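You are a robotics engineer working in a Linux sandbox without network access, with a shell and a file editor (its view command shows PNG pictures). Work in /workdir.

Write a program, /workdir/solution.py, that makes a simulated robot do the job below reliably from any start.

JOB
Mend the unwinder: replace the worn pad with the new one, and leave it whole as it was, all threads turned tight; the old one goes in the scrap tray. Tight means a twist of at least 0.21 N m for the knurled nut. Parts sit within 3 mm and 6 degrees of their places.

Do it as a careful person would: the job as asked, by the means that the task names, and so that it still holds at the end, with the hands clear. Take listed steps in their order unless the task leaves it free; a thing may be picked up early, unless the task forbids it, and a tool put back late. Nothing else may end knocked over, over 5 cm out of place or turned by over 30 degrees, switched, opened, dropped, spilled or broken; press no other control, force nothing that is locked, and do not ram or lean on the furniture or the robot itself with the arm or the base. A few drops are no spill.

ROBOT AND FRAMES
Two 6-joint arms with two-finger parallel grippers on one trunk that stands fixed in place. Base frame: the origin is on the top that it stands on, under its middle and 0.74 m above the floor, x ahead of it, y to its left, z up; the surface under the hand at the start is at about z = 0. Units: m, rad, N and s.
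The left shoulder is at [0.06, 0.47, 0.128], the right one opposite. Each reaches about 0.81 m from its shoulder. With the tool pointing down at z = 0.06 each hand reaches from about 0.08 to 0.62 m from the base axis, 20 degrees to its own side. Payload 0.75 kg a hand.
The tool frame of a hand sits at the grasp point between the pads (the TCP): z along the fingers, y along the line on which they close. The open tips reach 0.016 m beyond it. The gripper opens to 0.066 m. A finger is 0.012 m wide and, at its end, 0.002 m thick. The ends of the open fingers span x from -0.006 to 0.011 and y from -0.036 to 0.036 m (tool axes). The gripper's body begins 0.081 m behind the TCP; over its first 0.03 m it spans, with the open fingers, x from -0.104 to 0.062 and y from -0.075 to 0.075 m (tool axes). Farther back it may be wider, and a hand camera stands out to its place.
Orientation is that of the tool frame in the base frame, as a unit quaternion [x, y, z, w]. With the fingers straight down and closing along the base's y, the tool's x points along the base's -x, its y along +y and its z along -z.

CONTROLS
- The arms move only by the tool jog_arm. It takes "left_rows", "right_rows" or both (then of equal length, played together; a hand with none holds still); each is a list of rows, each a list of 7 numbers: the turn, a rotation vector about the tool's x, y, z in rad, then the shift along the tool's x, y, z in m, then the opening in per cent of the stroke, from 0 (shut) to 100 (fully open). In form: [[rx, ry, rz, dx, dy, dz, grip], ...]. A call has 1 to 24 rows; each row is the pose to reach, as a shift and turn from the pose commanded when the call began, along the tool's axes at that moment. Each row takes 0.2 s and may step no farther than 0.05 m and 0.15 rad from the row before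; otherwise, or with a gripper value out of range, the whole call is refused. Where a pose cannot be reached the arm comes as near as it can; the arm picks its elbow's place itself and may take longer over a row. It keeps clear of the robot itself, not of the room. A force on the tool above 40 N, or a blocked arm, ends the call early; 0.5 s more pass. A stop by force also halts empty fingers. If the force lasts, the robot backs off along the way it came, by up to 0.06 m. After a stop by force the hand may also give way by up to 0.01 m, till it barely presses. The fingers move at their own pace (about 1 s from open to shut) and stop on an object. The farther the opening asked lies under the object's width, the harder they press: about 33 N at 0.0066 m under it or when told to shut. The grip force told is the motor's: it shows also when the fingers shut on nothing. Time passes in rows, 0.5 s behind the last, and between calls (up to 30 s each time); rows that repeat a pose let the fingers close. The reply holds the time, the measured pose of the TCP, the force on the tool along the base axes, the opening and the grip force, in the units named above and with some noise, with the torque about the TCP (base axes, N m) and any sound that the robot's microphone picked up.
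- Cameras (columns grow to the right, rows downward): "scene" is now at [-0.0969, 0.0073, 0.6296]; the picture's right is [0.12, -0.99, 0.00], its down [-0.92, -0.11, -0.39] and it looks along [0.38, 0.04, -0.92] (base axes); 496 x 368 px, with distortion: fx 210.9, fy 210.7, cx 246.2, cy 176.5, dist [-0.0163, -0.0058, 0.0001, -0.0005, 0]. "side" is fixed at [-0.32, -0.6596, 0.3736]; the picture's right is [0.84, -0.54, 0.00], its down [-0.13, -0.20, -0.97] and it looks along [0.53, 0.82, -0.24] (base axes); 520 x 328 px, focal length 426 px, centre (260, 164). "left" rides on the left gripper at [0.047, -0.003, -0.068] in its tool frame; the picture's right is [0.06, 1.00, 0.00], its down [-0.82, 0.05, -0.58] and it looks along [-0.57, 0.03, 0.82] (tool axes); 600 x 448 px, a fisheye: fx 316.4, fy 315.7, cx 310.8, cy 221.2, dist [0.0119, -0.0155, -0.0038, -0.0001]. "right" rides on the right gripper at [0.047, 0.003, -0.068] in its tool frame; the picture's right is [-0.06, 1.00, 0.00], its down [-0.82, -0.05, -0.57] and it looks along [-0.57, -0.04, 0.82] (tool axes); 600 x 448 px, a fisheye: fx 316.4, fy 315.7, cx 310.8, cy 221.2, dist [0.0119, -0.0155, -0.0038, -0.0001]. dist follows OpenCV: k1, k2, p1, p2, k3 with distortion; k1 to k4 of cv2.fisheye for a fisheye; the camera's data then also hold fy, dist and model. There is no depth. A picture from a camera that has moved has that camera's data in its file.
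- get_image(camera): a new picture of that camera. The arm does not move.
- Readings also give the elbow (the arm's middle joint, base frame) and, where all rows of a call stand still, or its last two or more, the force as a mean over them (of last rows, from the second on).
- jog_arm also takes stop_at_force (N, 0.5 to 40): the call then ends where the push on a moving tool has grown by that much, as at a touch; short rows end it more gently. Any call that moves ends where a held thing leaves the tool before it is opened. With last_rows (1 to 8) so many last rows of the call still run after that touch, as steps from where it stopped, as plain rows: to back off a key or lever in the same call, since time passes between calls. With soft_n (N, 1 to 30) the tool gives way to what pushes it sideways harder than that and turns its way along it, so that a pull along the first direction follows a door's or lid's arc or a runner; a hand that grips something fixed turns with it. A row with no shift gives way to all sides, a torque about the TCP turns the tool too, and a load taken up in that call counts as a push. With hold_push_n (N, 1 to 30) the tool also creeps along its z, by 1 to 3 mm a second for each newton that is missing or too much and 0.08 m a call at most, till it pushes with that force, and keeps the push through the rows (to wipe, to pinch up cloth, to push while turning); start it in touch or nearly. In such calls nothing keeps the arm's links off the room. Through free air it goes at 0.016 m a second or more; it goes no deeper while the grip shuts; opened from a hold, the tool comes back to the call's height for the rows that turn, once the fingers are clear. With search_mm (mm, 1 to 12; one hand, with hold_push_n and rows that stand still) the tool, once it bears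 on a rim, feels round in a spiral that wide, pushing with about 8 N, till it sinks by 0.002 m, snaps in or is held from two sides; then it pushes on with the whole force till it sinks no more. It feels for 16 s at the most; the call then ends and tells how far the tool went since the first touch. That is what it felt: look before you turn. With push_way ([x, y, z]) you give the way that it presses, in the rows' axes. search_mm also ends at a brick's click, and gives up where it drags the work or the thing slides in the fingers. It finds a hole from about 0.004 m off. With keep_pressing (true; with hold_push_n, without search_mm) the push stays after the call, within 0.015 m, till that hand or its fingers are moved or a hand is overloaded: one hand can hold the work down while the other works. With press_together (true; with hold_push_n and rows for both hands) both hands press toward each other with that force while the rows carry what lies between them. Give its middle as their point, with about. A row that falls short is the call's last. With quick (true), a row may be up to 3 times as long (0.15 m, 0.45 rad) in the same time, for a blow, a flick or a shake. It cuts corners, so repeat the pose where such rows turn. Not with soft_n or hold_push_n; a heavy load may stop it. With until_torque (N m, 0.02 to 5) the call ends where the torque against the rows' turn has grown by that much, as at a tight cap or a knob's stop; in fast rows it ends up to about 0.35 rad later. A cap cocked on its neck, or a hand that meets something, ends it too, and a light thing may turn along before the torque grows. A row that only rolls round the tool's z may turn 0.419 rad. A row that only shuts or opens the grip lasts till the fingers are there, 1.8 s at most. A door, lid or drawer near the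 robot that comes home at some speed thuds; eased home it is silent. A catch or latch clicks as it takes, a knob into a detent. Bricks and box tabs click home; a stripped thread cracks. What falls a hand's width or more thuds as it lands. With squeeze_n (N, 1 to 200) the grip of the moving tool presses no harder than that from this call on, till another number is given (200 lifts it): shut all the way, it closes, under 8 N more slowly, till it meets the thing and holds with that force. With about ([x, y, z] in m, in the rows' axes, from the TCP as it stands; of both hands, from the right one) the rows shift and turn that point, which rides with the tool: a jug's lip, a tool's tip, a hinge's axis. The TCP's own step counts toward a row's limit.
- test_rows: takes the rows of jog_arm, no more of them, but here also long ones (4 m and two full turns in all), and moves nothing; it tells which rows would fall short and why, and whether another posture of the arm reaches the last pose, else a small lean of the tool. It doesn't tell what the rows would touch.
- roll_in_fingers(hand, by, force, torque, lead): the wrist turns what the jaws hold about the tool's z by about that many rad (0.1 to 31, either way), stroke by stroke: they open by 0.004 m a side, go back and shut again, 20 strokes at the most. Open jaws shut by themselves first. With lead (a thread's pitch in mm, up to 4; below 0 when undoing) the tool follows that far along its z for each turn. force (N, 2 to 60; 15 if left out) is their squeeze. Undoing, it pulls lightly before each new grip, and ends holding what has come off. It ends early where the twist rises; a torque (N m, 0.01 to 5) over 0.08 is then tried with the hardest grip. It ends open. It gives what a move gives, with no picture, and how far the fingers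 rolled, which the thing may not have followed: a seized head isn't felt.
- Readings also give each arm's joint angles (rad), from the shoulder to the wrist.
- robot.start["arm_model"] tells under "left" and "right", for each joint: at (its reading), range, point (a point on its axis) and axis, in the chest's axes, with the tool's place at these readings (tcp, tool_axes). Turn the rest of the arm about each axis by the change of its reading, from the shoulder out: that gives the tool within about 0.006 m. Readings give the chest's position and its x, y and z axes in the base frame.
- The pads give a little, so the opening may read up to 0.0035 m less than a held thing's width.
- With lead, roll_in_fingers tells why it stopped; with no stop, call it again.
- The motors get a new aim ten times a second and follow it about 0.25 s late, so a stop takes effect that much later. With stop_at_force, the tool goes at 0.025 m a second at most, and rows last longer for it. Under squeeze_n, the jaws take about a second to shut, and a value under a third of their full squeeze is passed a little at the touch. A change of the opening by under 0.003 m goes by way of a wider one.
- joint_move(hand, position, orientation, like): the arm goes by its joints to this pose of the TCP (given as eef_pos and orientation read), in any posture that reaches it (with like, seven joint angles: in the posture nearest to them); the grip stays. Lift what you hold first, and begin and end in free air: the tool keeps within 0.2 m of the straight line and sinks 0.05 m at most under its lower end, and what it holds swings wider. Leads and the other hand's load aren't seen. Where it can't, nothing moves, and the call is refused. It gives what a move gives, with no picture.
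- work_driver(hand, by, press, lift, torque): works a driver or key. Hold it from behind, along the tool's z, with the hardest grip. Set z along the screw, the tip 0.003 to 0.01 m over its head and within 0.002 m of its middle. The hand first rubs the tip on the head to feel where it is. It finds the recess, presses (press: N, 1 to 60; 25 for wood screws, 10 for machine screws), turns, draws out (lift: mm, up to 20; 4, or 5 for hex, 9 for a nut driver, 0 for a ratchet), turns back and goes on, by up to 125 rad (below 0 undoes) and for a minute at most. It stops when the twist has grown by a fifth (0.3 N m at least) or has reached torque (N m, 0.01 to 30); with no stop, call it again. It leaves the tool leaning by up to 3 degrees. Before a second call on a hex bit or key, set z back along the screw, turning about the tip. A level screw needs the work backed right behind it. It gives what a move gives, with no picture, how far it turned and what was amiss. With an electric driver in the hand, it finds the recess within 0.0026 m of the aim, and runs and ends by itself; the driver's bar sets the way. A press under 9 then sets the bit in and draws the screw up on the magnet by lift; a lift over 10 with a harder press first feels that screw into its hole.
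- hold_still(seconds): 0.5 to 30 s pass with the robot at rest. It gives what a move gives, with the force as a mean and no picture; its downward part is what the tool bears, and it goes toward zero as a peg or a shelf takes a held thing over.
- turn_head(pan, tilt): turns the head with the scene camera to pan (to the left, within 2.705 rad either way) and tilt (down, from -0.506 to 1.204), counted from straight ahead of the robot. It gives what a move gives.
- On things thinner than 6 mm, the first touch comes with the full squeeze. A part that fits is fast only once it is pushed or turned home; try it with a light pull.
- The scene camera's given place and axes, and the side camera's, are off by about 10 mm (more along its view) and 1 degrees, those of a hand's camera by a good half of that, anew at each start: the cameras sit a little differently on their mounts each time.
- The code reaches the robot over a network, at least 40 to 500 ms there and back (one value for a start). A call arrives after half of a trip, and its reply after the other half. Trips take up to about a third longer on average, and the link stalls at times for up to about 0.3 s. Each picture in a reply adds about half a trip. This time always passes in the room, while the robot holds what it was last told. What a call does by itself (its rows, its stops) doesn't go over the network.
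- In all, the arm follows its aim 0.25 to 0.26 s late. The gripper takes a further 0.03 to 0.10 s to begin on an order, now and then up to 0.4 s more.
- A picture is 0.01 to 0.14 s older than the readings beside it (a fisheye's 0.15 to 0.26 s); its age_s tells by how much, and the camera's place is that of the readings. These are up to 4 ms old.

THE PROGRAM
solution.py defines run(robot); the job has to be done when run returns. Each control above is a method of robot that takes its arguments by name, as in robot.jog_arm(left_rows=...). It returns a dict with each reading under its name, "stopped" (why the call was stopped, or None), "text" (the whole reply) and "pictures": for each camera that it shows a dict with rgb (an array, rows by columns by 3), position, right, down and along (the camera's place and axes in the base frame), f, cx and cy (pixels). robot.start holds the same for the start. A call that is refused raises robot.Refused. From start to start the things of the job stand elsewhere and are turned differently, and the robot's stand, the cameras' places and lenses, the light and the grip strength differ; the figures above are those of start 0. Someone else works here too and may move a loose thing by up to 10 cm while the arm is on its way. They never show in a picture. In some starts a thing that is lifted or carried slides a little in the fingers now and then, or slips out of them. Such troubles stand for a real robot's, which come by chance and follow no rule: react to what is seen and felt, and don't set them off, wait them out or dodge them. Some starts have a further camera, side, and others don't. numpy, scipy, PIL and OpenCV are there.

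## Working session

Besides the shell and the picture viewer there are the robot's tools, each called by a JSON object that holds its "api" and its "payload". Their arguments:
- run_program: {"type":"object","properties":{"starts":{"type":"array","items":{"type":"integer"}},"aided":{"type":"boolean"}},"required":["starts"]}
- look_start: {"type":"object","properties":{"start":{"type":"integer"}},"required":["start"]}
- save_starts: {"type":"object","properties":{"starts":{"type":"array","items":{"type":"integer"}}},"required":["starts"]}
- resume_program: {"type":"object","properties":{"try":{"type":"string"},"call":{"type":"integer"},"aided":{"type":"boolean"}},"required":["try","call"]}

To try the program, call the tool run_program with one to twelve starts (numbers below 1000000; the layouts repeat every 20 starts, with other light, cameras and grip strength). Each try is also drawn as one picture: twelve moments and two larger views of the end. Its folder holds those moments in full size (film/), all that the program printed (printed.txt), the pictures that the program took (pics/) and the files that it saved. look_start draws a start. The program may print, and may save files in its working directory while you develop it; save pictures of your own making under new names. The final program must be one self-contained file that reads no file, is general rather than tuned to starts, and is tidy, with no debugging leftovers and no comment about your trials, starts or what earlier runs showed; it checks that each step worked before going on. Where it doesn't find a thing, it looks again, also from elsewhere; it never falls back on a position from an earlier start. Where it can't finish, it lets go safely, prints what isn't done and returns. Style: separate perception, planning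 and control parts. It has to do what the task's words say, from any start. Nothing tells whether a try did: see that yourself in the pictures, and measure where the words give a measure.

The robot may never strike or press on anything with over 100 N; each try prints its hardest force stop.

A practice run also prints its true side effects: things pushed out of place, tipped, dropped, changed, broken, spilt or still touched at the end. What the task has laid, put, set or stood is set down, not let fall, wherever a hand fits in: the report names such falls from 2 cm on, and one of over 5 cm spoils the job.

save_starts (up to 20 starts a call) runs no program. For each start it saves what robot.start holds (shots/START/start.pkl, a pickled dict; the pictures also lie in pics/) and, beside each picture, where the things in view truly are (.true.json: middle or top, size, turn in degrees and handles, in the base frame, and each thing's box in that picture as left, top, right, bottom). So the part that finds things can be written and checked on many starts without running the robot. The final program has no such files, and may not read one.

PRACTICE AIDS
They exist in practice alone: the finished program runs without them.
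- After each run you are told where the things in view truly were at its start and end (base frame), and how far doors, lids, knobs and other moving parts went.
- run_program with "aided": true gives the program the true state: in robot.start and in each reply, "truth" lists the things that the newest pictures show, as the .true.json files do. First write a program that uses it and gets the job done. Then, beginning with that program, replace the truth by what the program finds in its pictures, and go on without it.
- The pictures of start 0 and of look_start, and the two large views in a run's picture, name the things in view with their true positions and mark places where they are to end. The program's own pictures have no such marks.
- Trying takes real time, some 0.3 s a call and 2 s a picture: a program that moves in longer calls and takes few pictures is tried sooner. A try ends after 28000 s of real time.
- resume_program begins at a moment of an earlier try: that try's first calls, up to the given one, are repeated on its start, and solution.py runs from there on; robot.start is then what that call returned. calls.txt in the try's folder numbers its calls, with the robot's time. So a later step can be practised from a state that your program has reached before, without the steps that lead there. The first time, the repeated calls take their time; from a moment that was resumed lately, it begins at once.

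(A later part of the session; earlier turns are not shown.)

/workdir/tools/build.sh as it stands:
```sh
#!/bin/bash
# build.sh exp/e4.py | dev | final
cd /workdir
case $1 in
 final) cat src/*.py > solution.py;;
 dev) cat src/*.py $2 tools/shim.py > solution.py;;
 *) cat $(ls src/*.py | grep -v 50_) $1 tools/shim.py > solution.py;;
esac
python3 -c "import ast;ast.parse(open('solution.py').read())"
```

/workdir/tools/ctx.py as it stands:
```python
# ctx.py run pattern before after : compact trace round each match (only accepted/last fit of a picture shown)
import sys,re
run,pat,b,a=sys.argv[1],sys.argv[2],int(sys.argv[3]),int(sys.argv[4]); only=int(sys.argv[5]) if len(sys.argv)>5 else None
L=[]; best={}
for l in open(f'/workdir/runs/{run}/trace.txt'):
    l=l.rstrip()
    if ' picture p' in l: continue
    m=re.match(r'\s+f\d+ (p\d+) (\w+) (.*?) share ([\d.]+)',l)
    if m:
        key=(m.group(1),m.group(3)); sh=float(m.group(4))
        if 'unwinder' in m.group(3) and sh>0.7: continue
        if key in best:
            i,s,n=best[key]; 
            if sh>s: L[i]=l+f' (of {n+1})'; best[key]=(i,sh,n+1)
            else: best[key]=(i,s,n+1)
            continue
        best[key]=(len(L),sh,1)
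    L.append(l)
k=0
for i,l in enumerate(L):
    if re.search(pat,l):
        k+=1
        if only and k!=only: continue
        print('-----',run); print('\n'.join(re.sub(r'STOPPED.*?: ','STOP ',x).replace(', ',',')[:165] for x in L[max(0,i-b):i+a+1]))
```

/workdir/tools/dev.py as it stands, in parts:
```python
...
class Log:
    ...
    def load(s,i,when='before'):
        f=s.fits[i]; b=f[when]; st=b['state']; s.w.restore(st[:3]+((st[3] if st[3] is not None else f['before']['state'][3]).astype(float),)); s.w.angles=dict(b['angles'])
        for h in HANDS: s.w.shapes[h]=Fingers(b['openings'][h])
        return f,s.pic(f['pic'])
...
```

{"api": "run_program", "payload": {"starts": [231,232,233,234,235,238], "aided": true}}

```text
start 231: the program ran to its end; ended at 60 s after 29 calls; force stops 0; side effects: none; picture: runs/027_start231/film.png
truly, at the start (base frame, m): new pad middle [0.095, 0.258, 0.005], turned 84.0 degrees; spool platter middle [0.14, 0.05, 0.055], turned -90.0 degrees; sticker roll middle [0.14, 0.05, 0.06], turned -90.0 degrees; top flange middle [0.14, 0.05, 0.089], turned -90.0 degrees; spacer sleeve middle [0.14, 0.05, 0.108], turned -90.0 degrees; knurled nut middle [0.14, 0.05, 0.125], turned -90.0 degrees; pad tray top [0.19, -0.22, 0.004], turned -90.0 degrees; unwinder leaflet middle [0.442, 0.175, 0.133], turned -96.0 degrees; scrap tray middle [0.19, -0.22, 0.013], turned -90.0 degrees
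truly, at the end (base frame, m): new pad middle [0.095, 0.258, 0.005], turned 84.0 degrees; spool platter middle [0.14, 0.05, 0.055], turned -90.0 degrees; sticker roll middle [0.14, 0.05, 0.06], turned -90.0 degrees; top flange middle [0.14, 0.05, 0.089], turned -90.0 degrees; spacer sleeve middle [0.14, 0.05, 0.108], turned -90.0 degrees; knurled nut middle [0.14, 0.05, 0.125], turned -90.0 degrees; pad tray top [0.19, -0.22, 0.004], turned -90.0 degrees; scrap tray middle [0.19, -0.22, 0.013], turned -90.0 degrees; unwinder leaflet middle [0.442, 0.175, 0.133], turned -96.0 degrees
 *a, **k)
                                                                                                 ~^^^^^^^^^^^^^^^
  File "solution.py", line 1590, in draw_off
    hand = self.reach_for_top(part, target)
  File "solution.py", line 1585, in reach_for_top
    self.reach_round(hand, part, grip[:3, :3], partial(self.look, hand))
    ~~~~~~~~~~~~~~~~^^^^^^^^^^^^^^^^^^^^^^^^^^^^^^^^^^^^^^^^^^^^^^^^^^^^
  File "solution.py", line 1935, in _sab_rr
    _n['rr', part.name, self.holder(part)] += 1
    ~~^^^^^^^^^^^^^^^^^^^^^^^^^^^^^^^^^^^^
TypeError: string indices must be integers, not 'tuple'

Stopped: string indices must be integers, not 'tuple'. Not done: take off the nut; take off the sleeve; take off the flange; take off the roll; take off the platter; put the worn pad in the scrap tray; put on the new pad; put on the platter; put on the roll; put on the flange; put on the sleeve; put on the nut; check the scrap tray and take the hands away.

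start 232: the program ran to its end; ended at 65 s after 29 calls; force stops 0; side effects: none; picture: runs/027_start232/film.png
truly, at the start (base frame, m): new pad middle [0.189, 0.238, 0.005], turned -89.0 degrees; spool platter middle [0.19, 0.0, 0.055], turned -90.0 degrees; sticker roll middle [0.19, 0.0, 0.06], turned -90.0 degrees; top flange middle [0.19, 0.0, 0.089], turned -90.0 degrees; spacer sleeve middle [0.19, 0.0, 0.108], turned -90.0 degrees; knurled nut middle [0.19, 0.0, 0.125], turned -90.0 degrees; pad tray top [0.24, -0.27, 0.004], turned -90.0 degrees; unwinder leaflet middle [0.481, 0.059, 0.133], turned -86.0 degrees; scrap tray middle [0.24, -0.27, 0.013], turned -90.0 degrees
truly, at the end (base frame, m): new pad middle [0.189, 0.238, 0.005], turned -89.0 degrees; spool platter middle [0.19, 0.0, 0.055], turned -90.0 degrees; sticker roll middle [0.19, 0.0, 0.06], turned -90.0 degrees; top flange middle [0.19, 0.0, 0.089], turned -90.0 degrees; spacer sleeve middle [0.19, 0.0, 0.108], turned -90.0 degrees; knurled nut middle [0.19, 0.0, 0.125], turned -90.0 degrees; pad tray top [0.24, -0.27, 0.004], turned -90.0 degrees; scrap tray middle [0.24, -0.27, 0.013], turned -90.0 degrees
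 *a, **k)
                                                                                                 ~^^^^^^^^^^^^^^^
  File "solution.py", line 1590, in draw_off
    hand = self.reach_for_top(part, target)
  File "solution.py", line 1585, in reach_for_top
    self.reach_round(hand, part, grip[:3, :3], partial(self.look, hand))
    ~~~~~~~~~~~~~~~~^^^^^^^^^^^^^^^^^^^^^^^^^^^^^^^^^^^^^^^^^^^^^^^^^^^^
  File "solution.py", line 1935, in _sab_rr
    _n['rr', part.name, self.holder(part)] += 1
    ~~^^^^^^^^^^^^^^^^^^^^^^^^^^^^^^^^^^^^
TypeError: string indices must be integers, not 'tuple'

Stopped: string indices must be integers, not 'tuple'. Not done: take off the nut; take off the sleeve; take off the flange; take off the roll; take off the platter; put the worn pad in the scrap tray; put on the new pad; put on the platter; put on the roll; put on the flange; put on the sleeve; put on the nut; check the scrap tray and take the hands away.

start 233: the program ran to its end; ended at 62 s after 29 calls; force stops 0; side effects: none; picture: runs/027_start233/film.png
truly, at the start (base frame, m): new pad middle [0.033, 0.165, 0.005], turned 26.0 degrees; spool platter middle [0.24, 0.05, 0.055], turned -90.0 degrees; sticker roll middle [0.24, 0.05, 0.06], turned -90.0 degrees; top flange middle [0.24, 0.05, 0.089], turned -90.0 degrees; spacer sleeve middle [0.24, 0.05, 0.108], turned -90.0 degrees; knurled nut middle [0.24, 0.05, 0.125], turned -90.0 degrees; pad tray top [0.29, -0.22, 0.004], turned -90.0 degrees; unwinder leaflet middle [0.497, 0.15, 0.133], turned -106.0 degrees; scrap tray middle [0.29, -0.22, 0.013], turned -90.0 degrees
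truly, at the end (base frame, m): new pad middle [0.033, 0.165, 0.005], turned 26.0 degrees; spool platter middle [0.24, 0.05, 0.055], turned -90.0 degrees; sticker roll middle [0.24, 0.05, 0.06], turned -90.0 degrees; top flange middle [0.24, 0.05, 0.089], turned -90.0 degrees; spacer sleeve middle [0.24, 0.05, 0.108], turned -90.0 degrees; knurled nut middle [0.24, 0.05, 0.125], turned -90.0 degrees; pad tray top [0.29, -0.22, 0.004], turned -90.0 degrees; scrap tray middle [0.29, -0.22, 0.013], turned -90.0 degrees
 *a, **k)
                                                                                                 ~^^^^^^^^^^^^^^^
  File "solution.py", line 1590, in draw_off
    hand = self.reach_for_top(part, target)
  File "solution.py", line 1585, in reach_for_top
    self.reach_round(hand, part, grip[:3, :3], partial(self.look, hand))
    ~~~~~~~~~~~~~~~~^^^^^^^^^^^^^^^^^^^^^^^^^^^^^^^^^^^^^^^^^^^^^^^^^^^^
  File "solution.py", line 1935, in _sab_rr
    _n['rr', part.name, self.holder(part)] += 1
    ~~^^^^^^^^^^^^^^^^^^^^^^^^^^^^^^^^^^^^
TypeError: string indices must be integers, not 'tuple'

Stopped: string indices must be integers, not 'tuple'. Not done: take off the nut; take off the sleeve; take off the flange; take off the roll; take off the platter; put the worn pad in the scrap tray; put on the new pad; put on the platter; put on the roll; put on the flange; put on the sleeve; put on the nut; check the scrap tray and take the hands away.

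start 234: the program ran to its end; ended at 67 s after 30 calls; force stops 0; side effects: none; picture: runs/027_start234/film.png
truly, at the start (base frame, m): new pad middle [0.104, 0.179, 0.005], turned -51.0 degrees; spool platter middle [0.14, 0.05, 0.055], turned -90.0 degrees; sticker roll middle [0.14, 0.05, 0.06], turned -90.0 degrees; top flange middle [0.14, 0.05, 0.089], turned -90.0 degrees; spacer sleeve middle [0.14, 0.05, 0.108], turned -90.0 degrees; knurled nut middle [0.14, 0.05, 0.125], turned -90.0 degrees; pad tray top [0.19, -0.22, 0.004], turned -90.0 degrees; unwinder leaflet middle [0.355, 0.21, 0.133], turned -94.0 degrees; scrap tray middle [0.19, -0.22, 0.013], turned -90.0 degrees
truly, at the end (base frame, m): new pad middle [0.104, 0.179, 0.005], turned -51.0 degrees; spool platter middle [0.14, 0.05, 0.055], turned -90.0 degrees; sticker roll middle [0.14, 0.05, 0.06], turned -90.0 degrees; top flange middle [0.14, 0.05, 0.089], turned -90.0 degrees; spacer sleeve middle [0.14, 0.05, 0.108], turned -90.0 degrees; knurled nut middle [0.14, 0.05, 0.125], turned -90.0 degrees; pad tray top [0.19, -0.22, 0.004], turned -90.0 degrees; unwinder leaflet middle [0.355, 0.21, 0.133], turned -94.0 degrees; scrap tray middle [0.19, -0.22, 0.013], turned -90.0 degrees
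 *a, **k)
                                                                                                 ~^^^^^^^^^^^^^^^
  File "solution.py", line 1590, in draw_off
    hand = self.reach_for_top(part, target)
  File "solution.py", line 1585, in reach_for_top
    self.reach_round(hand, part, grip[:3, :3], partial(self.look, hand))
    ~~~~~~~~~~~~~~~~^^^^^^^^^^^^^^^^^^^^^^^^^^^^^^^^^^^^^^^^^^^^^^^^^^^^
  File "solution.py", line 1935, in _sab_rr
    _n['rr', part.name, self.holder(part)] += 1
    ~~^^^^^^^^^^^^^^^^^^^^^^^^^^^^^^^^^^^^
TypeError: string indices must be integers, not 'tuple'

Stopped: string indices must be integers, not 'tuple'. Not done: take off the nut; take off the sleeve; take off the flange; take off the roll; take off the platter; put the worn pad in the scrap tray; put on the new pad; put on the platter; put on the roll; put on the flange; put on the sleeve; put on the nut; check the scrap tray and take the hands away.

start 235: the program ran to its end; ended at 61 s after 29 calls; force stops 0; side effects: none; picture: runs/027_start235/film.png
truly, at the start (base frame, m): new pad middle [0.282, 0.169, 0.005], turned 85.0 degrees; spool platter middle [0.34, 0.05, 0.055], turned -90.0 degrees; sticker roll middle [0.34, 0.05, 0.06], turned -90.0 degrees; top flange middle [0.34, 0.05, 0.089], turned -90.0 degrees; spacer sleeve middle [0.34, 0.05, 0.108], turned -90.0 degrees; knurled nut middle [0.34, 0.05, 0.125], turned -90.0 degrees; pad tray top [0.39, -0.22, 0.004], turned -90.0 degrees; scrap tray middle [0.39, -0.22, 0.013], turned -90.0 degrees; unwinder leaflet middle [0.605, 0.163, 0.133], turned -100.0 degrees
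truly, at the end (base frame, m): new pad middle [0.282, 0.169, 0.005], turned 85.0 degrees; spool platter middle [0.34, 0.05, 0.055], turned -90.0 degrees; sticker roll middle [0.34, 0.05, 0.06], turned -90.0 degrees; top flange middle [0.34, 0.05, 0.089], turned -90.0 degrees; spacer sleeve middle [0.34, 0.05, 0.108], turned -90.0 degrees; knurled nut middle [0.34, 0.05, 0.125], turned -90.0 degrees; pad tray top [0.39, -0.22, 0.004], turned -90.0 degrees; scrap tray middle [0.39, -0.22, 0.013], turned -90.0 degrees
 *a, **k)
                                                                                                 ~^^^^^^^^^^^^^^^
  File "solution.py", line 1590, in draw_off
    hand = self.reach_for_top(part, target)
  File "solution.py", line 1585, in reach_for_top
    self.reach_round(hand, part, grip[:3, :3], partial(self.look, hand))
    ~~~~~~~~~~~~~~~~^^^^^^^^^^^^^^^^^^^^^^^^^^^^^^^^^^^^^^^^^^^^^^^^^^^^
  File "solution.py", line 1935, in _sab_rr
    _n['rr', part.name, self.holder(part)] += 1
    ~~^^^^^^^^^^^^^^^^^^^^^^^^^^^^^^^^^^^^
TypeError: string indices must be integers, not 'tuple'

Stopped: string indices must be integers, not 'tuple'. Not done: take off the nut; take off the sleeve; take off the flange; take off the roll; take off the platter; put the worn pad in the scrap tray; put on the new pad; put on the platter; put on the roll; put on the flange; put on the sleeve; put on the nut; check the scrap tray and take the hands away.

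start 238: the program ran to its end; ended at 64 s after 30 calls; force stops 0; side effects: none; picture: runs/027_start238/film.png
truly, at the start (base frame, m): new pad middle [0.149, 0.061, 0.005], turned -139.0 degrees; spool platter middle [0.24, 0.05, 0.055], turned -90.0 degrees; sticker roll middle [0.24, 0.05, 0.06], turned -90.0 degrees; top flange middle [0.24, 0.05, 0.089], turned -90.0 degrees; spacer sleeve middle [0.24, 0.05, 0.108], turned -90.0 degrees; knurled nut middle [0.24, 0.05, 0.125], turned -90.0 degrees; pad tray top [0.29, -0.22, 0.004], turned -90.0 degrees; scrap tray middle [0.29, -0.22, 0.013], turned -90.0 degrees; unwinder leaflet middle [0.489, 0.046, 0.133], turned -80.0 degrees
truly, at the end (base frame, m): new pad middle [0.149, 0.061, 0.005], turned -139.0 degrees; spool platter middle [0.24, 0.05, 0.055], turned -90.0 degrees; sticker roll middle [0.24, 0.05, 0.06], turned -90.0 degrees; top flange middle [0.24, 0.05, 0.089], turned -90.0 degrees; spacer sleeve middle [0.24, 0.05, 0.108], turned -90.0 degrees; knurled nut middle [0.24, 0.05, 0.125], turned -90.0 degrees; pad tray top [0.29, -0.22, 0.004], turned -90.0 degrees; scrap tray middle [0.29, -0.22, 0.013], turned -90.0 degrees
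 *a, **k)
                                                                                                 ~^^^^^^^^^^^^^^^
  File "solution.py", line 1590, in draw_off
    hand = self.reach_for_top(part, target)
  File "solution.py", line 1585, in reach_for_top
    self.reach_round(hand, part, grip[:3, :3], partial(self.look, hand))
    ~~~~~~~~~~~~~~~~^^^^^^^^^^^^^^^^^^^^^^^^^^^^^^^^^^^^^^^^^^^^^^^^^^^^
  File "solution.py", line 1935, in _sab_rr
    _n['rr', part.name, self.holder(part)] += 1
    ~~^^^^^^^^^^^^^^^^^^^^^^^^^^^^^^^^^^^^
TypeError: string indices must be integers, not 'tuple'

Stopped: string indices must be integers, not 'tuple'. Not done: take off the nut; take off the sleeve; take off the flange; take off the roll; take off the platter; put the worn pad in the scrap tray; put on the new pad; put on the platter; put on the roll; put on the flange; put on the sleeve; put on the nut; check the scrap tray and take the hands away.
```

```bash
cd /workdir && sed -i 's/\b_n\b/_count/g' exp/sab2.py && tools/build.sh dev exp/sab2.py
```

```text
(no output)
```

{"api": "run_program", "payload": {"starts": [231,232,233,234,235,238], "aided": true}}

```text
start 231: the program ran to its end; ended at 1382 s after 789 calls; force stops 0; side effects: none; picture: runs/028_start231/film.png
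truly, at the start (base frame, m): new pad middle [0.095, 0.258, 0.005], turned 84.0 degrees; spool platter middle [0.14, 0.05, 0.055], turned -90.0 degrees; sticker roll middle [0.14, 0.05, 0.06], turned -90.0 degrees; top flange middle [0.14, 0.05, 0.089], turned -90.0 degrees; spacer sleeve middle [0.14, 0.05, 0.108], turned -90.0 degrees; knurled nut middle [0.14, 0.05, 0.125], turned -90.0 degrees; pad tray top [0.19, -0.22, 0.004], turned -90.0 degrees; unwinder leaflet middle [0.442, 0.175, 0.133], turned -96.0 degrees; scrap tray middle [0.19, -0.22, 0.013], turned -90.0 degrees
truly, at the end (base frame, m): new pad middle [0.14, 0.05, 0.031], turned 145.0 degrees; spool platter middle [0.14, 0.051, 0.055], turned -82.0 degrees; sticker roll middle [0.14, 0.05, 0.06], turned -97.0 degrees; top flange middle [0.14, 0.05, 0.089], turned -89.0 degrees; spacer sleeve middle [0.141, 0.05, 0.108], turned -81.0 degrees; knurled nut middle [0.14, 0.05, 0.125], turned -21.0 degrees; worn pad middle [0.188, -0.219, 0.009], turned 174.0 degrees; pad tray top [0.19, -0.22, 0.004], turned -90.0 degrees; scrap tray middle [0.19, -0.22, 0.013], turned -90.0 degrees; unwinder leaflet middle [0.442, 0.175, 0.133], turned -96.0 degrees
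Trying again: on purpose.
Trying again: on purpose.
Trying again: on purpose.
Trying again: on purpose.
Trying again: on purpose.
Trying again: on purpose.
DROP new pad 0.21 0.108
Trying again: dropped on purpose.
DROP platter 0.179 0.193
Trying again: dropped on purpose.
DROP roll 0.427 0.197
Trying again: dropped on purpose.
Trying again: on purpose.
Trying again: on purpose.
DROP sleeve 0.228 0.129
Trying again: dropped on purpose.
Trying again: on purpose.
Trying again: on purpose.
The nut is tight, at about 0.37 N m.
The unwinder is mended, and the worn pad is in the scrap tray.

start 232: the program ran to its end; ended at 1631 s after 844 calls; force stops 0; side effects: none; picture: runs/028_start232/film.png
truly, at the start (base frame, m): new pad middle [0.189, 0.238, 0.005], turned -89.0 degrees; spool platter middle [0.19, 0.0, 0.055], turned -90.0 degrees; sticker roll middle [0.19, 0.0, 0.06], turned -90.0 degrees; top flange middle [0.19, 0.0, 0.089], turned -90.0 degrees; spacer sleeve middle [0.19, 0.0, 0.108], turned -90.0 degrees; knurled nut middle [0.19, 0.0, 0.125], turned -90.0 degrees; pad tray top [0.24, -0.27, 0.004], turned -90.0 degrees; unwinder leaflet middle [0.481, 0.059, 0.133], turned -86.0 degrees; scrap tray middle [0.24, -0.27, 0.013], turned -90.0 degrees
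truly, at the end (base frame, m): new pad middle [0.19, 0.0, 0.031], turned -88.0 degrees; spool platter middle [0.19, 0.001, 0.055], turned -74.0 degrees; sticker roll middle [0.19, 0.0, 0.06], turned -92.0 degrees; top flange middle [0.19, 0.0, 0.089], turned -80.0 degrees; spacer sleeve middle [0.19, -0.001, 0.108], turned 30.0 degrees; knurled nut middle [0.19, 0.0, 0.125], turned -27.0 degrees; worn pad middle [0.245, -0.267, 0.009], turned -165.0 degrees; pad tray top [0.243, -0.269, 0.004], turned -90.0 degrees; scrap tray middle [0.243, -0.269, 0.013], turned -90.0 degrees
Trying again: on purpose.
Trying again: on purpose.
Trying again: on purpose.
Trying again: on purpose.
Trying again: on purpose.
Trying again: on purpose.
DROP new pad 0.241 0.108
Trying again: dropped on purpose.
DROP platter 0.428 0.193
Trying again: dropped on purpose.
DROP roll 0.101 0.197
Trying again: dropped on purpose.
Trying again: on purpose.
Trying again: on purpose.
DROP sleeve 0.124 0.177
Trying again: dropped on purpose.
Trying again: on purpose.
Trying again: the left wrist was stopped (stopped in row 7 (left hand): the held thing left the tool; the commanded pose is now the measured one).
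Trying again: on purpose.
The nut is tight, at about 0.37 N m.
The unwinder is mended, and the worn pad is in the scrap tray.

start 233: the program ran to its end; ended at 1661 s after 878 calls; force stops 0; side effects: none; picture: runs/028_start233/film.png
truly, at the start (base frame, m): new pad middle [0.033, 0.165, 0.005], turned 26.0 degrees; spool platter middle [0.24, 0.05, 0.055], turned -90.0 degrees; sticker roll middle [0.24, 0.05, 0.06], turned -90.0 degrees; top flange middle [0.24, 0.05, 0.089], turned -90.0 degrees; spacer sleeve middle [0.24, 0.05, 0.108], turned -90.0 degrees; knurled nut middle [0.24, 0.05, 0.125], turned -90.0 degrees; pad tray top [0.29, -0.22, 0.004], turned -90.0 degrees; unwinder leaflet middle [0.497, 0.15, 0.133], turned -106.0 degrees; scrap tray middle [0.29, -0.22, 0.013], turned -90.0 degrees
truly, at the end (base frame, m): new pad middle [0.241, 0.05, 0.031], turned 128.0 degrees; spool platter middle [0.24, 0.05, 0.055], turned 148.0 degrees; sticker roll middle [0.24, 0.049, 0.06], turned -75.0 degrees; top flange middle [0.239, 0.05, 0.089], turned -91.0 degrees; spacer sleeve middle [0.24, 0.05, 0.108], turned -106.0 degrees; knurled nut middle [0.24, 0.05, 0.125], turned 20.0 degrees; worn pad middle [0.291, -0.219, 0.009], turned -162.0 degrees; pad tray top [0.29, -0.22, 0.004], turned -90.0 degrees; scrap tray middle [0.29, -0.22, 0.013], turned -90.0 degrees
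Trying again: on purpose.
Trying again: on purpose.
Trying again: on purpose.
Trying again: on purpose.
Trying again: on purpose.
Trying again: on purpose.
DROP new pad 0.151 0.173
Trying again: dropped on purpose.
DROP platter 0.155 0.193
Trying again: dropped on purpose.
DROP roll 0.239 0.191
Trying again: dropped on purpose.
Trying again: on purpose.
Trying again: on purpose.
DROP sleeve 0.171 0.117
Trying again: dropped on purpose.
Trying again: on purpose.
Trying again: the left wrist was stopped (stopped in row 8 (left hand): the held thing left the tool; the commanded pose is now the measured one).
Trying again: the left wrist was stopped (stopped in row 7 (left hand): the held thing left the tool; the commanded pose is now the measured one).
Trying again: the left wrist was stopped (stopped in row 10 (left hand): the held thing left the tool; the commanded pose is now the measured one).
Trying again: on purpose.
Trying again: the left wrist was stopped (stopped in row 7 (left hand): the held thing left the tool; the commanded pose is now the measured one).
The nut is tight, at about 0.36 N m.
The unwinder is mended, and the worn pad is in the scrap tray.

start 234: the program ran to its end; ended at 741 s after 370 calls; force stops 0; side effects: none; picture: runs/028_start234/film.png
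truly, at the start (base frame, m): new pad middle [0.104, 0.179, 0.005], turned -51.0 degrees; spool platter middle [0.14, 0.05, 0.055], turned -90.0 degrees; sticker roll middle [0.14, 0.05, 0.06], turned -90.0 degrees; top flange middle [0.14, 0.05, 0.089], turned -90.0 degrees; spacer sleeve middle [0.14, 0.05, 0.108], turned -90.0 degrees; knurled nut middle [0.14, 0.05, 0.125], turned -90.0 degrees; pad tray top [0.19, -0.22, 0.004], turned -90.0 degrees; unwinder leaflet middle [0.355, 0.21, 0.133], turned -94.0 degrees; scrap tray middle [0.19, -0.22, 0.013], turned -90.0 degrees
truly, at the end (base frame, m): new pad middle [0.126, 0.108, 0.013], turned -40.0 degrees; spool platter middle [-0.113, 0.246, 0.019], turned -138.0 degrees; sticker roll middle [0.009, 0.267, 0.02], turned -116.0 degrees; top flange middle [0.282, 0.545, 0.01], turned 7.0 degrees; spacer sleeve middle [-0.027, 0.186, 0.009], turned -117.0 degrees; knurled nut middle [0.173, 0.297, 0.009], turned 77.0 degrees; worn pad middle [0.189, -0.218, 0.009], turned -171.0 degrees; pad tray top [0.19, -0.22, 0.004], turned -90.0 degrees; unwinder leaflet middle [0.355, 0.21, 0.133], turned -94.0 degrees; scrap tray middle [0.19, -0.22, 0.013], turned -90.0 degrees
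Trying again: on purpose.
Trying again: on purpose.
Trying again: on purpose.
Trying again: on purpose.
Trying again: on purpose.
Trying again: on purpose.
DROP new pad 0.06 0.173
Trying again: dropped on purpose.
Trying again: no hand can get at the new pad.
Trying again: no hand can get at the new pad.
Trying again: no hand can get at the new pad.
Trying again: no hand can get at the new pad.
Trying again: no hand can get at the new pad.
Trying again: no hand can get at the new pad.
Trying again: no hand can get at the new pad.
Traceback (most recent call last):
  File "solution.py", line 1922, in run
    job.carry_out(*steps[0][1:])
    ~~~~~~~~~~~~~^^^^^^^^^^^^^^^
  File "solution.py", line 1899, in carry_out
    raise Failure("no try at it worked")
<run_path>.Failure: no try at it worked

Stopped: no try at it worked. Not done: put on the new pad; put on the platter; put on the roll; put on the flange; put on the sleeve; put on the nut; check the scrap tray and take the hands away.

start 235: the program ran to its end; ended at 1679 s after 922 calls; force stops 0; side effects: none; picture: runs/028_start235/film.png
truly, at the start (base frame, m): new pad middle [0.282, 0.169, 0.005], turned 85.0 degrees; spool platter middle [0.34, 0.05, 0.055], turned -90.0 degrees; sticker roll middle [0.34, 0.05, 0.06], turned -90.0 degrees; top flange middle [0.34, 0.05, 0.089], turned -90.0 degrees; spacer sleeve middle [0.34, 0.05, 0.108], turned -90.0 degrees; knurled nut middle [0.34, 0.05, 0.125], turned -90.0 degrees; pad tray top [0.39, -0.22, 0.004], turned -90.0 degrees; scrap tray middle [0.39, -0.22, 0.013], turned -90.0 degrees; unwinder leaflet middle [0.605, 0.163, 0.133], turned -100.0 degrees
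truly, at the end (base frame, m): new pad middle [0.34, 0.05, 0.031], turned 98.0 degrees; spool platter middle [0.34, 0.05, 0.055], turned -166.0 degrees; sticker roll middle [0.34, 0.049, 0.06], turned -95.0 degrees; top flange middle [0.34, 0.05, 0.089], turned -91.0 degrees; spacer sleeve middle [0.34, 0.05, 0.108], turned -125.0 degrees; knurled nut middle [0.34, 0.05, 0.125], turned -135.0 degrees; worn pad middle [0.392, -0.216, 0.009], turned -152.0 degrees; pad tray top [0.39, -0.22, 0.004], turned -90.0 degrees; scrap tray middle [0.39, -0.22, 0.013], turned -90.0 degrees
Trying again: on purpose.
Trying again: on purpose.
Trying again: on purpose.
Trying again: on purpose.
Trying again: on purpose.
Trying again: on purpose.
DROP new pad 0.08 0.173
Trying again: dropped on purpose.
DROP platter 0.229 0.192
Trying again: dropped on purpose.
Trying again: the roll is no longer under the hand.
DROP roll 0.337 0.105
Trying again: dropped on purpose.
Trying again: on purpose.
Trying again: on purpose.
DROP sleeve 0.091 0.177
Trying again: dropped on purpose.
Trying again: the sleeve lay askew in the fingers.
Trying again: on purpose.
Trying again: on purpose.
Trying again: the left wrist was stopped (stopped in row 6 (left hand): the held thing left the tool; the commanded pose is now the measured one).
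The nut is tight, at about 0.39 N m.
The unwinder is mended, and the worn pad is in the scrap tray.

start 238: the program ran to its end; ended at 1586 s after 845 calls; force stops 0; side effects: none; picture: runs/028_start238/film.png
truly, at the start (base frame, m): new pad middle [0.149, 0.061, 0.005], turned -139.0 degrees; spool platter middle [0.24, 0.05, 0.055], turned -90.0 degrees; sticker roll middle [0.24, 0.05, 0.06], turned -90.0 degrees; top flange middle [0.24, 0.05, 0.089], turned -90.0 degrees; spacer sleeve middle [0.24, 0.05, 0.108], turned -90.0 degrees; knurled nut middle [0.24, 0.05, 0.125], turned -90.0 degrees; pad tray top [0.29, -0.22, 0.004], turned -90.0 degrees; scrap tray middle [0.29, -0.22, 0.013], turned -90.0 degrees; unwinder leaflet middle [0.489, 0.046, 0.133], turned -80.0 degrees
truly, at the end (base frame, m): new pad middle [0.24, 0.049, 0.031], turned -162.0 degrees; spool platter middle [0.24, 0.05, 0.055], turned -85.0 degrees; sticker roll middle [0.239, 0.049, 0.06], turned -90.0 degrees; top flange middle [0.24, 0.051, 0.089], turned -91.0 degrees; spacer sleeve middle [0.24, 0.05, 0.108], turned -68.0 degrees; knurled nut middle [0.24, 0.05, 0.125], turned 33.0 degrees; worn pad middle [0.294, -0.216, 0.009], turned -162.0 degrees; pad tray top [0.29, -0.22, 0.004], turned -90.0 degrees; scrap tray middle [0.29, -0.22, 0.013], turned -90.0 degrees
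Trying again: on purpose.
Trying again: on purpose.
Trying again: on purpose.
Trying again: on purpose.
Trying again: on purpose.
Trying again: on purpose.
DROP new pad 0.092 0.119
Trying again: dropped on purpose.
DROP platter 0.282 0.193
Trying again: dropped on purpose.
Trying again: the platter lay askew in the fingers.
Trying again: the left hand was stopped (stopped in row 11 (left hand): the held thing left the tool; the commanded pose is now the measured one).
DROP roll 0.177 0.196
Trying again: dropped on purpose.
Trying again: on purpose.
Trying again: on purpose.
DROP sleeve 0.129 0.177
Trying again: dropped on purpose.
Trying again: on purpose.
Trying again: on purpose.
The nut is tight, at about 0.41 N m.
The unwinder is mended, and the worn pad is in the scrap tray.
```

```bash
cd /workdir; python3 tools/ctx.py 028_start233 'wrist was stopped' 16 6 1;  python3 tools/ctx.py 028_start233 'wrist was stopped' 14 3 2; python3 tools/ctx.py 028_start235 'wrist was stopped' 12 5 1
```

```text
----- 028_start233
#652 t=1213.0  left 6 at [234.6,43.5,168.2] yaw -67.8 lean 1.2 open 49.7 F [-0.4,-0.6,-0.4] Mz 0.01
#653 t=1214.5  left 3 at [233.9,43.1,169.1] yaw -67.8 lean 1.3 open 65.7 F [2.5,-6.1,2.7] Mz 0.07
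#654 t=1217.9  left 13 at [174.8,192.0,157.1] yaw -67.6 lean 42.7 open 65.7 F [1.8,-0.7,-3.1] Mz -0.04
    f858 p229 left nut share 0.88 moved 7.5 0.2 mid [233.2,45.6,132.9] tilt [-0.1,0.2] true ([240.0,50.0,133.0],0,103.0)
== draw_off nut unwinder
#656 t=1220.1  left 3 at [174.7,193.4,157.5] yaw -67.5 lean 42.8 open 49.4 F [1.9,-1.1,-3.7] Mz -0.06
#657 t=1223.5  left 13 at [232.7,43.1,177.0] yaw -68.2 lean 0.1 open 49.4 F [-1.5,2.4,-1.2] Mz -0.07
#659 t=1225.7  left 4 at [236.0,45.7,170.1] yaw -67.3 lean 0.2 open 49.4 F [0.5,-0.5,-0.9] Mz -0.03
#661 t=1227.7  left 4 at [234.4,44.3,167.5] yaw -67.6 lean 0.3 open 49.4 F [0.7,-0.7,-0.2] Mz 0.0
#662 t=1229.8  left 7 at [234.1,44.1,144.9] yaw -67.6 lean 0.3 open 49.4 F [0.6,-1.5,-0.1] Mz 0.03
#664 t=1232.0  left 4 at [233.9,43.8,144.2] yaw -67.6 lean 0.3 open 49.4 F [2.1,-5.2,1.7] Mz 0.09
#665 t=1233.6  left 4 at [233.6,44.6,144.2] yaw -67.6 lean 0.2 open 49.4 F [1.6,-4.1,0.9] Mz 0.03
== unscrew left
#666 t=1236.0  left 8 at [233.3,45.5,143.9] yaw 137.9 lean 0.4 open 49.4 F [1.0,0.1,-0.6] Mz 0.09
#667 t=1237.8  left 3 at [233.0,45.7,143.3] yaw 137.9 lean 0.4 open 29.9 F [0.6,-2.4,0.2] Mz 0.04
#668 t=1240.1  left 15 at [235.9,65.4,144.3] yaw -85.0 lean 4.0 open 21.9 F [-1.9,3.4,0.5] Mz 0.02 STOP the held thing left the tool; the commanded pose is now the m
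!! Mishap the left wrist was stopped (stopped in row 8 (left hand): the held thing left the tool; the commanded pose is now the measured one)
== recover nut
#669 t=1241.9  left 3 at [235.1,65.9,145.0] yaw -86.1 lean 4.2 open 50.0 F [-3.4,8.2,-1.5] Mz 0.07
#670 t=1243.7  left 5 at [235.0,66.3,166.4] yaw -87.4 lean 4.5 open 50.0 F [-1.7,4.3,-3.6] Mz 0.05
#671 t=1245.2  left 3 at [235.0,66.3,166.4] yaw -87.5 lean 4.5 open 66.0 F [-1.4,5.3,-2.6] Mz 0.12
#672 t=1248.9  left 14 at [174.2,188.1,158.0] yaw -68.2 lean 43.1 open 66.0 F [0.8,-4.7,-0.3] Mz 0.05
    f866 p233 left nut share 0.89 moved 4.2 0.3 mid [233.1,45.8,133.4] tilt [-0.1,0.3] true ([240.0,50.0,133.0],0,106.0) (of 2)
----- 028_start233
== draw_off nut unwinder
#674 t=1251.2  left 3 at [173.4,189.0,160.4] yaw -68.1 lean 43.6 open 49.8 F [1.9,-2.3,-1.2] Mz -0.03
#675 t=1254.6  left 13 at [236.6,46.7,173.6] yaw -67.6 lean 0.3 open 49.8 F [-0.4,1.6,-1.6] Mz -0.03
#677 t=1256.7  left 4 at [231.0,44.0,169.5] yaw -67.9 lean 0.3 open 49.8 F [0.2,0.2,-1.3] Mz 0.06
#679 t=1258.9  left 4 at [232.3,45.2,167.3] yaw -67.9 lean 0.3 open 49.8 F [-3.4,5.8,-2.8] Mz 0.05
#680 t=1261.0  left 7 at [234.1,43.0,145.8] yaw -67.8 lean 0.2 open 49.8 F [1.7,-3.2,0.6] Mz -0.01
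#682 t=1263.1  left 4 at [232.8,46.4,142.0] yaw -67.8 lean 0.7 open 49.8 F [-2.4,4.7,-2.8] Mz 0.02
#683 t=1264.7  left 4 at [233.8,44.8,143.5] yaw -67.8 lean 0.2 open 49.8 F [1.1,-1.3,-0.3] Mz 0.03
== unscrew left
#684 t=1267.1  left 8 at [233.9,44.3,143.5] yaw 138.6 lean 0.0 open 49.8 F [3.6,-8.0,1.2] Mz 0.14
#685 t=1268.7  left 4 at [232.7,44.5,143.5] yaw 138.2 lean 0.3 open 49.8 F [-0.8,-0.6,-1.1] Mz 0.12
#686 t=1270.2  left 4 at [233.6,44.9,143.5] yaw 138.4 lean 0.1 open 49.8 F [1.2,-2.0,0.5] Mz -0.02
#687 t=1272.0  left 3 at [233.6,44.9,143.5] yaw 138.4 lean 0.1 open 29.9 F [1.3,-2.1,0.0] Mz 0.0
#688 t=1274.1  left 15 at [244.5,61.7,144.0] yaw -112.0 lean 2.8 open 19.5 F [-2.3,3.6,-0.5] Mz 0.08 STOP the held thing left the tool; the commanded pose is now the
!! Mishap the left wrist was stopped (stopped in row 7 (left hand): the held thing left the tool; the commanded pose is now the measured one)
== recover nut
#689 t=1275.7  left 3 at [244.8,61.1,144.0] yaw -112.6 lean 2.6 open 50.2 F [-0.1,0.1,0.2] Mz 0.1
#690 t=1277.6  left 6 at [245.0,60.6,165.3] yaw -113.4 lean 2.9 open 50.2 F [-0.3,1.5,-1.1] Mz -0.01
----- 028_start235
== unscrew left
#789 t=1403.2  left 4 at [345.4,52.4,142.5] yaw -55.2 lean 0.4 open 50.0 F [-3.7,3.8,-2.5] Mz -0.07
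#790 t=1404.7  left 4 at [345.4,54.2,142.5] yaw -54.5 lean 0.2 open 50.0 F [-6.5,8.8,-4.6] Mz 0.09
#791 t=1406.3  left 4 at [346.2,52.0,144.0] yaw -54.9 lean 0.5 open 50.0 F [0.4,-0.7,1.3] Mz 0.0
#792 t=1407.8  left 4 at [344.8,53.2,144.0] yaw -54.9 lean 0.3 open 50.0 F [-3.4,4.5,-2.0] Mz 0.05
#793 t=1410.2  left 8 at [345.6,52.7,144.6] yaw 152.1 lean 0.2 open 50.0 F [2.7,-3.4,1.7] Mz 0.11
#794 t=1411.8  left 4 at [345.6,52.7,144.0] yaw 152.4 lean 0.2 open 50.0 F [2.5,-4.1,0.6] Mz -0.1
#795 t=1413.4  left 4 at [344.7,53.3,144.0] yaw 152.8 lean 0.2 open 50.0 F [-4.2,6.4,-2.3] Mz -0.02
#796 t=1414.9  left 4 at [343.5,53.2,144.6] yaw 152.8 lean 0.4 open 50.0 F [-1.5,1.2,-0.9] Mz 0.01
#797 t=1416.5  left 4 at [344.6,51.5,144.6] yaw 152.8 lean 0.4 open 50.0 F [3.5,-3.9,-1.1] Mz 0.0
#798 t=1418.3  left 3 at [342.7,49.2,144.7] yaw 152.6 lean 0.6 open 29.3 F [0.1,0.1,0.0] Mz -0.08
#799 t=1420.2  left 15 at [358.8,66.6,144.1] yaw -111.8 lean 1.1 open 21.2 F [0.3,-0.2,0.3] Mz 0.02 STOP the held thing left the tool; the commanded pose is now the 
!! Mishap the left wrist was stopped (stopped in row 6 (left hand): the held thing left the tool; the commanded pose is now the measured one)
== recover nut
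#800 t=1422.0  left 3 at [357.9,66.4,144.1] yaw -113.7 lean 1.3 open 49.3 F [2.8,-3.0,1.8] Mz 0.03
#801 t=1423.7  left 5 at [356.5,68.4,165.5] yaw -115.4 lean 1.8 open 49.3 F [-2.9,5.2,-3.0] Mz 0.12
#802 t=1425.3  left 3 at [356.1,68.9,166.8] yaw -115.6 lean 1.9 open 65.9 F [-5.9,8.1,-4.0] Mz 0.13
#803 t=1429.6  left 18 at [252.5,177.6,160.3] yaw -56.9 lean 43.4 open 65.9 F [1.9,-4.2,-2.3] Mz 0.0
```

```bash
cd /workdir && python3 tools/ctx.py 028_start234 'dropped on purpose' 3 24 1
```

```text
----- 028_start234
#329 t=645.4  left 13 at [132.0,113.5,167.8] yaw -86.8 lean 31.1 open 51.2 F [1.0,1.3,-1.6] Mz -0.01
#330 t=647.1  left 3 at [130.6,112.9,168.5] yaw -86.8 lean 31.1 open 66.1 F [-0.7,0.6,-2.9] Mz 0.06 heard: thud
#331 t=649.0  left 3 at [130.8,113.0,168.4] yaw -86.8 lean 31.1 open 44.0 F [-0.2,0.7,-0.5] Mz -0.02
!! Mishap dropped on purpose
== recover new pad
#332 t=650.8  left 3 at [131.2,112.7,168.6] yaw -86.8 lean 31.2 open 65.9 F [1.0,0.2,-1.4] Mz -0.05
== search new pad
#333 t=656.0  right 21 at [220.3,-473.3,314.1] yaw -0.1 lean 1.6 open 65.0 F [-2.2,1.0,-6.3] Mz -0.09
#334 t=657.7  right 4 at [221.1,-473.2,314.9] yaw -0.2 lean 1.6 open 65.0 F [-1.2,0.0,1.2] Mz 0.01
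#335 t=660.6  left 10 at [111.4,194.7,173.9] yaw -79.0 lean 6.6 open 65.9 F [-0.3,1.2,1.3] Mz 0.02
    f261 p97 left new pad share 0.86 moved 6.3 8.0 mid [127.2,103.4,12.2] tilt [2.0,-7.8] true ([126.0,108.0,13.0],0) (of 5)
== pick_up new pad unwinder
!! Mishap no hand can get at the new pad
== recover new pad
#338 t=668.7  right 21 at [116.9,-104.9,191.1] yaw 81.6 lean 42.7 open 65.0 F [0.9,0.7,3.1] Mz 0.06
#339 t=670.5  right 4 at [119.5,-104.7,159.3] yaw 80.7 lean 42.9 open 65.0 F [1.5,2.4,-0.8] Mz 0.05
== search new pad
#341 t=676.3  right 21 at [222.4,-470.9,315.0] yaw 0.4 lean 1.7 open 65.0 F [-3.2,2.2,-5.7] Mz -0.11
#342 t=678.0  right 4 at [221.1,-470.7,316.4] yaw 0.2 lean 1.4 open 65.0 F [-0.5,-2.0,1.6] Mz 0.1
#343 t=680.1  left 6 at [110.2,194.7,166.6] yaw -79.9 lean 4.8 open 65.9 F [-0.8,-1.0,-1.5] Mz -0.1
    f279 p100 left new pad share 0.85 moved 3.9 0.1 mid [130.3,107.7,12.7] tilt [0.0,0.0] true ([126.0,108.0,13.0],0)
== pick_up new pad unwinder
!! Mishap no hand can get at the new pad
== recover new pad
== search new pad
#345 t=684.1  left 6 at [114.2,195.4,173.2] yaw -78.8 lean 6.7 open 65.9 F [1.0,-2.7,2.8] Mz -0.05
    f284 p101 left new pad share 0.86 moved 1.6 0.0 mid [129.8,105.8,12.7] tilt [0.0,0.0] true ([126.0,108.0,13.0],0)
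== pick_up new pad unwinder
```

```bash
cd /workdir && python3 - <<'E'
import pickle,numpy as np
for run,t0,t1 in (('028_start233',1195,1480),('028_start231',1050,1250)):
    L=pickle.load(open(f'runs/{run}/log.pkl','rb')); print(run)
    for c in L['calls']:
        r=c[3]
        if t0<r['t']<t1 and c[1]=='left' and c[0]=='jog_arm':
            rows=np.array(c[2]['left_rows']); T=[t for t in r.get('truth',[]) if t['name']=='knurled nut']
            if abs(rows[-1,2])>0.8 and np.abs(rows[-1,3:6]).max()==0 and r['left_opening']<0.035 or (r['stopped']):
                print(r['t'],'roll',round(rows[-1,2],2),len(rows),{k:v for k,v in c[2].items() if k!='left_rows'},'open',r['left_opening'],'Mz',r['left_moment'][2],'j',r['left_joint angles'][-1],(T[0]['centre'],T[0]['yaw'],T[0]['tilt']) if T else None,(r['stopped'] or '')[:60],[l for l in r['text'].split('\n') if 'heard' in l])
E
```

```text
028_start233
1240.1 roll -5.4 15 {} open 0.0219 Mz 0.02 j -0.325 ([0.24, 0.05, 0.133], 106.0, 0) stopped in row 8 (left hand): the held thing left the tool;  []
1274.1 roll -5.4 15 {} open 0.0195 Mz 0.08 j -0.808 ([0.24, 0.05, 0.133], 106.0, 0) stopped in row 7 (left hand): the held thing left the tool;  []
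1313.5 roll -5.4 15 {} open 0.0219 Mz 0.04 j 0.209 ([0.24, 0.05, 0.133], 106.0, 0) stopped in row 10 (left hand): the held thing left the tool; []
1350.6 roll -5.4 15 {} open 0.0299 Mz -0.15 j 2.695 ([0.24, 0.05, 0.133], 55.0, 1)  []
1356.7 roll 2.7 8 {} open 0.0299 Mz 0.11 j 0.012 ([0.239, 0.052, 0.144], -99.0, 1)  []
1413.1 roll -5.4 15 {} open 0.0216 Mz 0.03 j -0.806 ([0.24, 0.05, 0.133], -102.0, 0) stopped in row 7 (left hand): the held thing left the tool;  []
1449.0 roll -5.4 15 {} open 0.0301 Mz -0.1 j 2.688 ([0.24, 0.05, 0.133], -153.0, 0)  []
1454.8 roll 2.69 8 {} open 0.0301 Mz 0.12 j 0.009 ([0.24, 0.053, 0.145], 54.0, 1)  []
028_start231
1076.8 roll 0.0 3 {'hold_push_n': 4, 'search_mm': 4, 'push_way': [0.045583789113624866, -0.01282673484125055, 0.9988781672673384]} open 0.0293 Mz 0.04 j 0.101 ([0.146, 0.041, 0.134], 57.0, 3) stopped in row 3 (left hand): it sank and bears again, or is []
1118.1 roll -5.4 15 {} open 0.0296 Mz -0.13 j 2.697 ([0.14, 0.05, 0.133], 5.0, 0)  []
1123.9 roll 2.7 8 {} open 0.0296 Mz 0.09 j 0.009 ([0.14, 0.05, 0.146], -149.0, 1)  []
1176.0 roll -5.4 15 {} open 0.0299 Mz -0.13 j 2.7 ([0.14, 0.05, 0.133], 162.0, 0)  []
1181.8 roll 2.7 8 {} open 0.0299 Mz 0.14 j 0.01 ([0.14, 0.051, 0.146], 9.0, 0)  []
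1203.4 roll 2.76 15 {'until_torque': 0.2} open 0.0299 Mz 0.09 j -2.69 ([0.14, 0.05, 0.132], -146.0, 0)  []
1224.1 roll 5.4 20 {'until_torque': 0.1} open 0.0293 Mz 0.18 j -2.697 ([0.14, 0.05, 0.131], -99.0, 0)  []
1242.0 roll 5.4 20 {'until_torque': 0.1} open 0.0293 Mz 0.13 j -2.697 ([0.14, 0.05, 0.13], -46.0, 0)  []
```

```bash
cd /workdir && grep -n "" runs/028_start233/calls.txt | sed -n '664,671p' | cut -c1-160; cat > solution.py <<'E'
import numpy as np
def run(robot):
    def show(tag, r):
        T = [t for t in r.get('truth', []) if t['name'] == 'knurled nut']
        print(tag, r['t'], np.round(r['left_eef_pos'], 4), 'open', r['left_opening'], 'F', r['left_wrist_force'], 'Mz', r['left_moment'][2], 'j', r['left_joint angles'][-1], (T[0]['centre'], T[0]['yaw'], T[0]['tilt']) if T else None, r['stopped'])
    def jog(tag, rz, dz, n=3, **k):
        show(tag, robot.jog_arm(left_rows=[[0, 0, rz * min(i, n) / n, 0, 0, dz * min(i, n) / n, 32.7] for i in range(1, n + 2)], **k))
    show('start', robot.start)
    for i in range(6): jog('undo', -0.08, 0, 1)
    for i in range(5): jog('pull', 0, -0.003)
    for i in range(6): jog('undo', -0.08, 0, 1)
E
```

```text
664:664 1232.0 s jog_arm
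665:665 1233.6 s jog_arm
666:666 1236.0 s jog_arm
667:667 1237.8 s jog_arm
668:668 1240.1 s jog_arm
669:669 1241.9 s jog_arm
670:670 1243.7 s jog_arm
671:671 1245.2 s jog_arm
```

{"api": "resume_program", "payload": {"try": "028_start233", "call": 667, "aided": true}}

```text
start 233: the program ran to its end; ended at 1260 s after 17 calls; force stops 0; side effects: unwinder nut is still touched; picture: runs/029_start233/film.png
truly, at the start (base frame, m): new pad middle [0.033, 0.165, 0.005], turned 26.0 degrees; spool platter middle [0.24, 0.05, 0.055], turned -90.0 degrees; sticker roll middle [0.24, 0.05, 0.06], turned -90.0 degrees; top flange middle [0.24, 0.05, 0.089], turned -90.0 degrees; spacer sleeve middle [0.24, 0.05, 0.108], turned -90.0 degrees; knurled nut middle [0.24, 0.05, 0.125], turned -90.0 degrees; pad tray top [0.29, -0.22, 0.004], turned -90.0 degrees; unwinder leaflet middle [0.497, 0.15, 0.133], turned -106.0 degrees; scrap tray middle [0.29, -0.22, 0.013], turned -90.0 degrees
truly, at the end (base frame, m): new pad middle [0.241, 0.05, 0.031], turned 128.0 degrees; spool platter middle [0.24, 0.05, 0.055], turned 148.0 degrees; sticker roll middle [0.24, 0.049, 0.06], turned -75.0 degrees; top flange middle [0.239, 0.05, 0.09], turned -91.0 degrees; spacer sleeve middle [0.24, 0.05, 0.108], turned -105.0 degrees; knurled nut middle [0.238, 0.052, 0.144], turned 135.0 degrees; pad tray top [0.29, -0.22, 0.004], turned -90.0 degrees; scrap tray middle [0.29, -0.22, 0.013], turned -90.0 degrees; unwinder leaflet middle [0.497, 0.15, 0.133], turned -106.0 degrees
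start 1237.8 [0.2395 0.0458 0.1418] open 0.0302 F [0.0, -1.2, 0.5] Mz -0.03 j -2.698 ([0.24, 0.05, 0.133], 103.0, 0) None
undo 1238.9 [0.2395 0.0457 0.1418] open 0.0302 F [0.0, 3.2, 0.5] Mz -0.39 j -2.639 ([0.24, 0.05, 0.133], 106.0, 0) None
undo 1240.1 [0.2398 0.0454 0.1419] open 0.0296 F [1.6, -3.2, 1.5] Mz -0.23 j -2.557 ([0.24, 0.05, 0.133], 106.0, 0) None
undo 1241.2 [0.2396 0.0455 0.1419] open 0.0291 F [1.7, -1.6, 0.0] Mz -0.53 j -2.478 ([0.24, 0.05, 0.133], 106.0, 0) None
undo 1242.4 [0.2398 0.0453 0.1419] open 0.0294 F [1.0, -1.1, -0.1] Mz -0.75 j -2.41 ([0.24, 0.05, 0.133], 106.0, 0) None
undo 1243.5 [0.2407 0.0449 0.142 ] open 0.0299 F [2.2, 0.5, 0.4] Mz -0.73 j -2.33 ([0.24, 0.05, 0.133], 106.0, 0) None
undo 1244.7 [0.2417 0.0447 0.1419] open 0.0297 F [-1.6, 3.8, -0.3] Mz -0.13 j -2.244 ([0.24, 0.05, 0.133], 107.0, 0) None
pull 1246.2 [0.242  0.0449 0.1428] open 0.0297 F [0.2, 0.9, -1.6] Mz -0.11 j -2.231 ([0.24, 0.05, 0.134], 107.0, 0) None
pull 1247.8 [0.242  0.0451 0.1441] open 0.0297 F [1.6, -2.2, -3.9] Mz -0.06 j -2.231 ([0.24, 0.051, 0.135], 107.0, 0) None
pull 1249.4 [0.2411 0.0461 0.1469] open 0.0298 F [1.0, 0.7, -3.1] Mz -0.08 j -2.231 ([0.239, 0.052, 0.138], 108.0, 1) None
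pull 1250.9 [0.2402 0.048  0.148 ] open 0.0298 F [-1.7, 2.6, -4.3] Mz -0.05 j -2.231 ([0.238, 0.054, 0.139], 108.0, 1) None
pull 1252.5 [0.2402 0.048  0.1506] open 0.0298 F [-0.7, 2.7, -4.0] Mz -0.04 j -2.231 ([0.238, 0.054, 0.142], 108.0, 1) None
undo 1253.7 [0.2405 0.0475 0.1509] open 0.0298 F [0.6, -0.1, -4.0] Mz -0.1 j -2.152 ([0.238, 0.053, 0.142], 112.0, 1) None
undo 1254.8 [0.2408 0.0473 0.1512] open 0.0298 F [1.7, -3.6, -1.1] Mz -0.13 j -2.068 ([0.238, 0.053, 0.142], 117.0, 1) None
undo 1256.0 [0.2403 0.048  0.1522] open 0.0298 F [-2.2, 4.3, -4.7] Mz -0.1 j -1.99 ([0.238, 0.053, 0.143], 121.0, 1) None
undo 1257.2 [0.241  0.0465 0.1526] open 0.0298 F [3.0, -7.2, 0.1] Mz -0.09 j -1.904 ([0.239, 0.051, 0.143], 126.0, 1) None
undo 1258.3 [0.2405 0.047  0.1528] open 0.0298 F [1.3, -0.3, -2.5] Mz -0.1 j -1.833 ([0.238, 0.052, 0.144], 130.0, 1) None
undo 1259.5 [0.2404 0.0475 0.1528] open 0.0298 F [-0.3, 3.9, -3.4] Mz -0.13 j -1.749 ([0.238, 0.052, 0.144], 135.0, 1) None
```

```bash
cd /workdir && python3 - <<'E'
s=open('solution.py').read(); i=s.index("    for i in range(6): jog('undo'")
open('solution.py','w').write(s[:i]+"""    for i in range(3): jog('pull', 0, -0.003)
    for i in range(4): jog('undo', -0.08, 0, 1)
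""")
E
```

```text
(no output)
```

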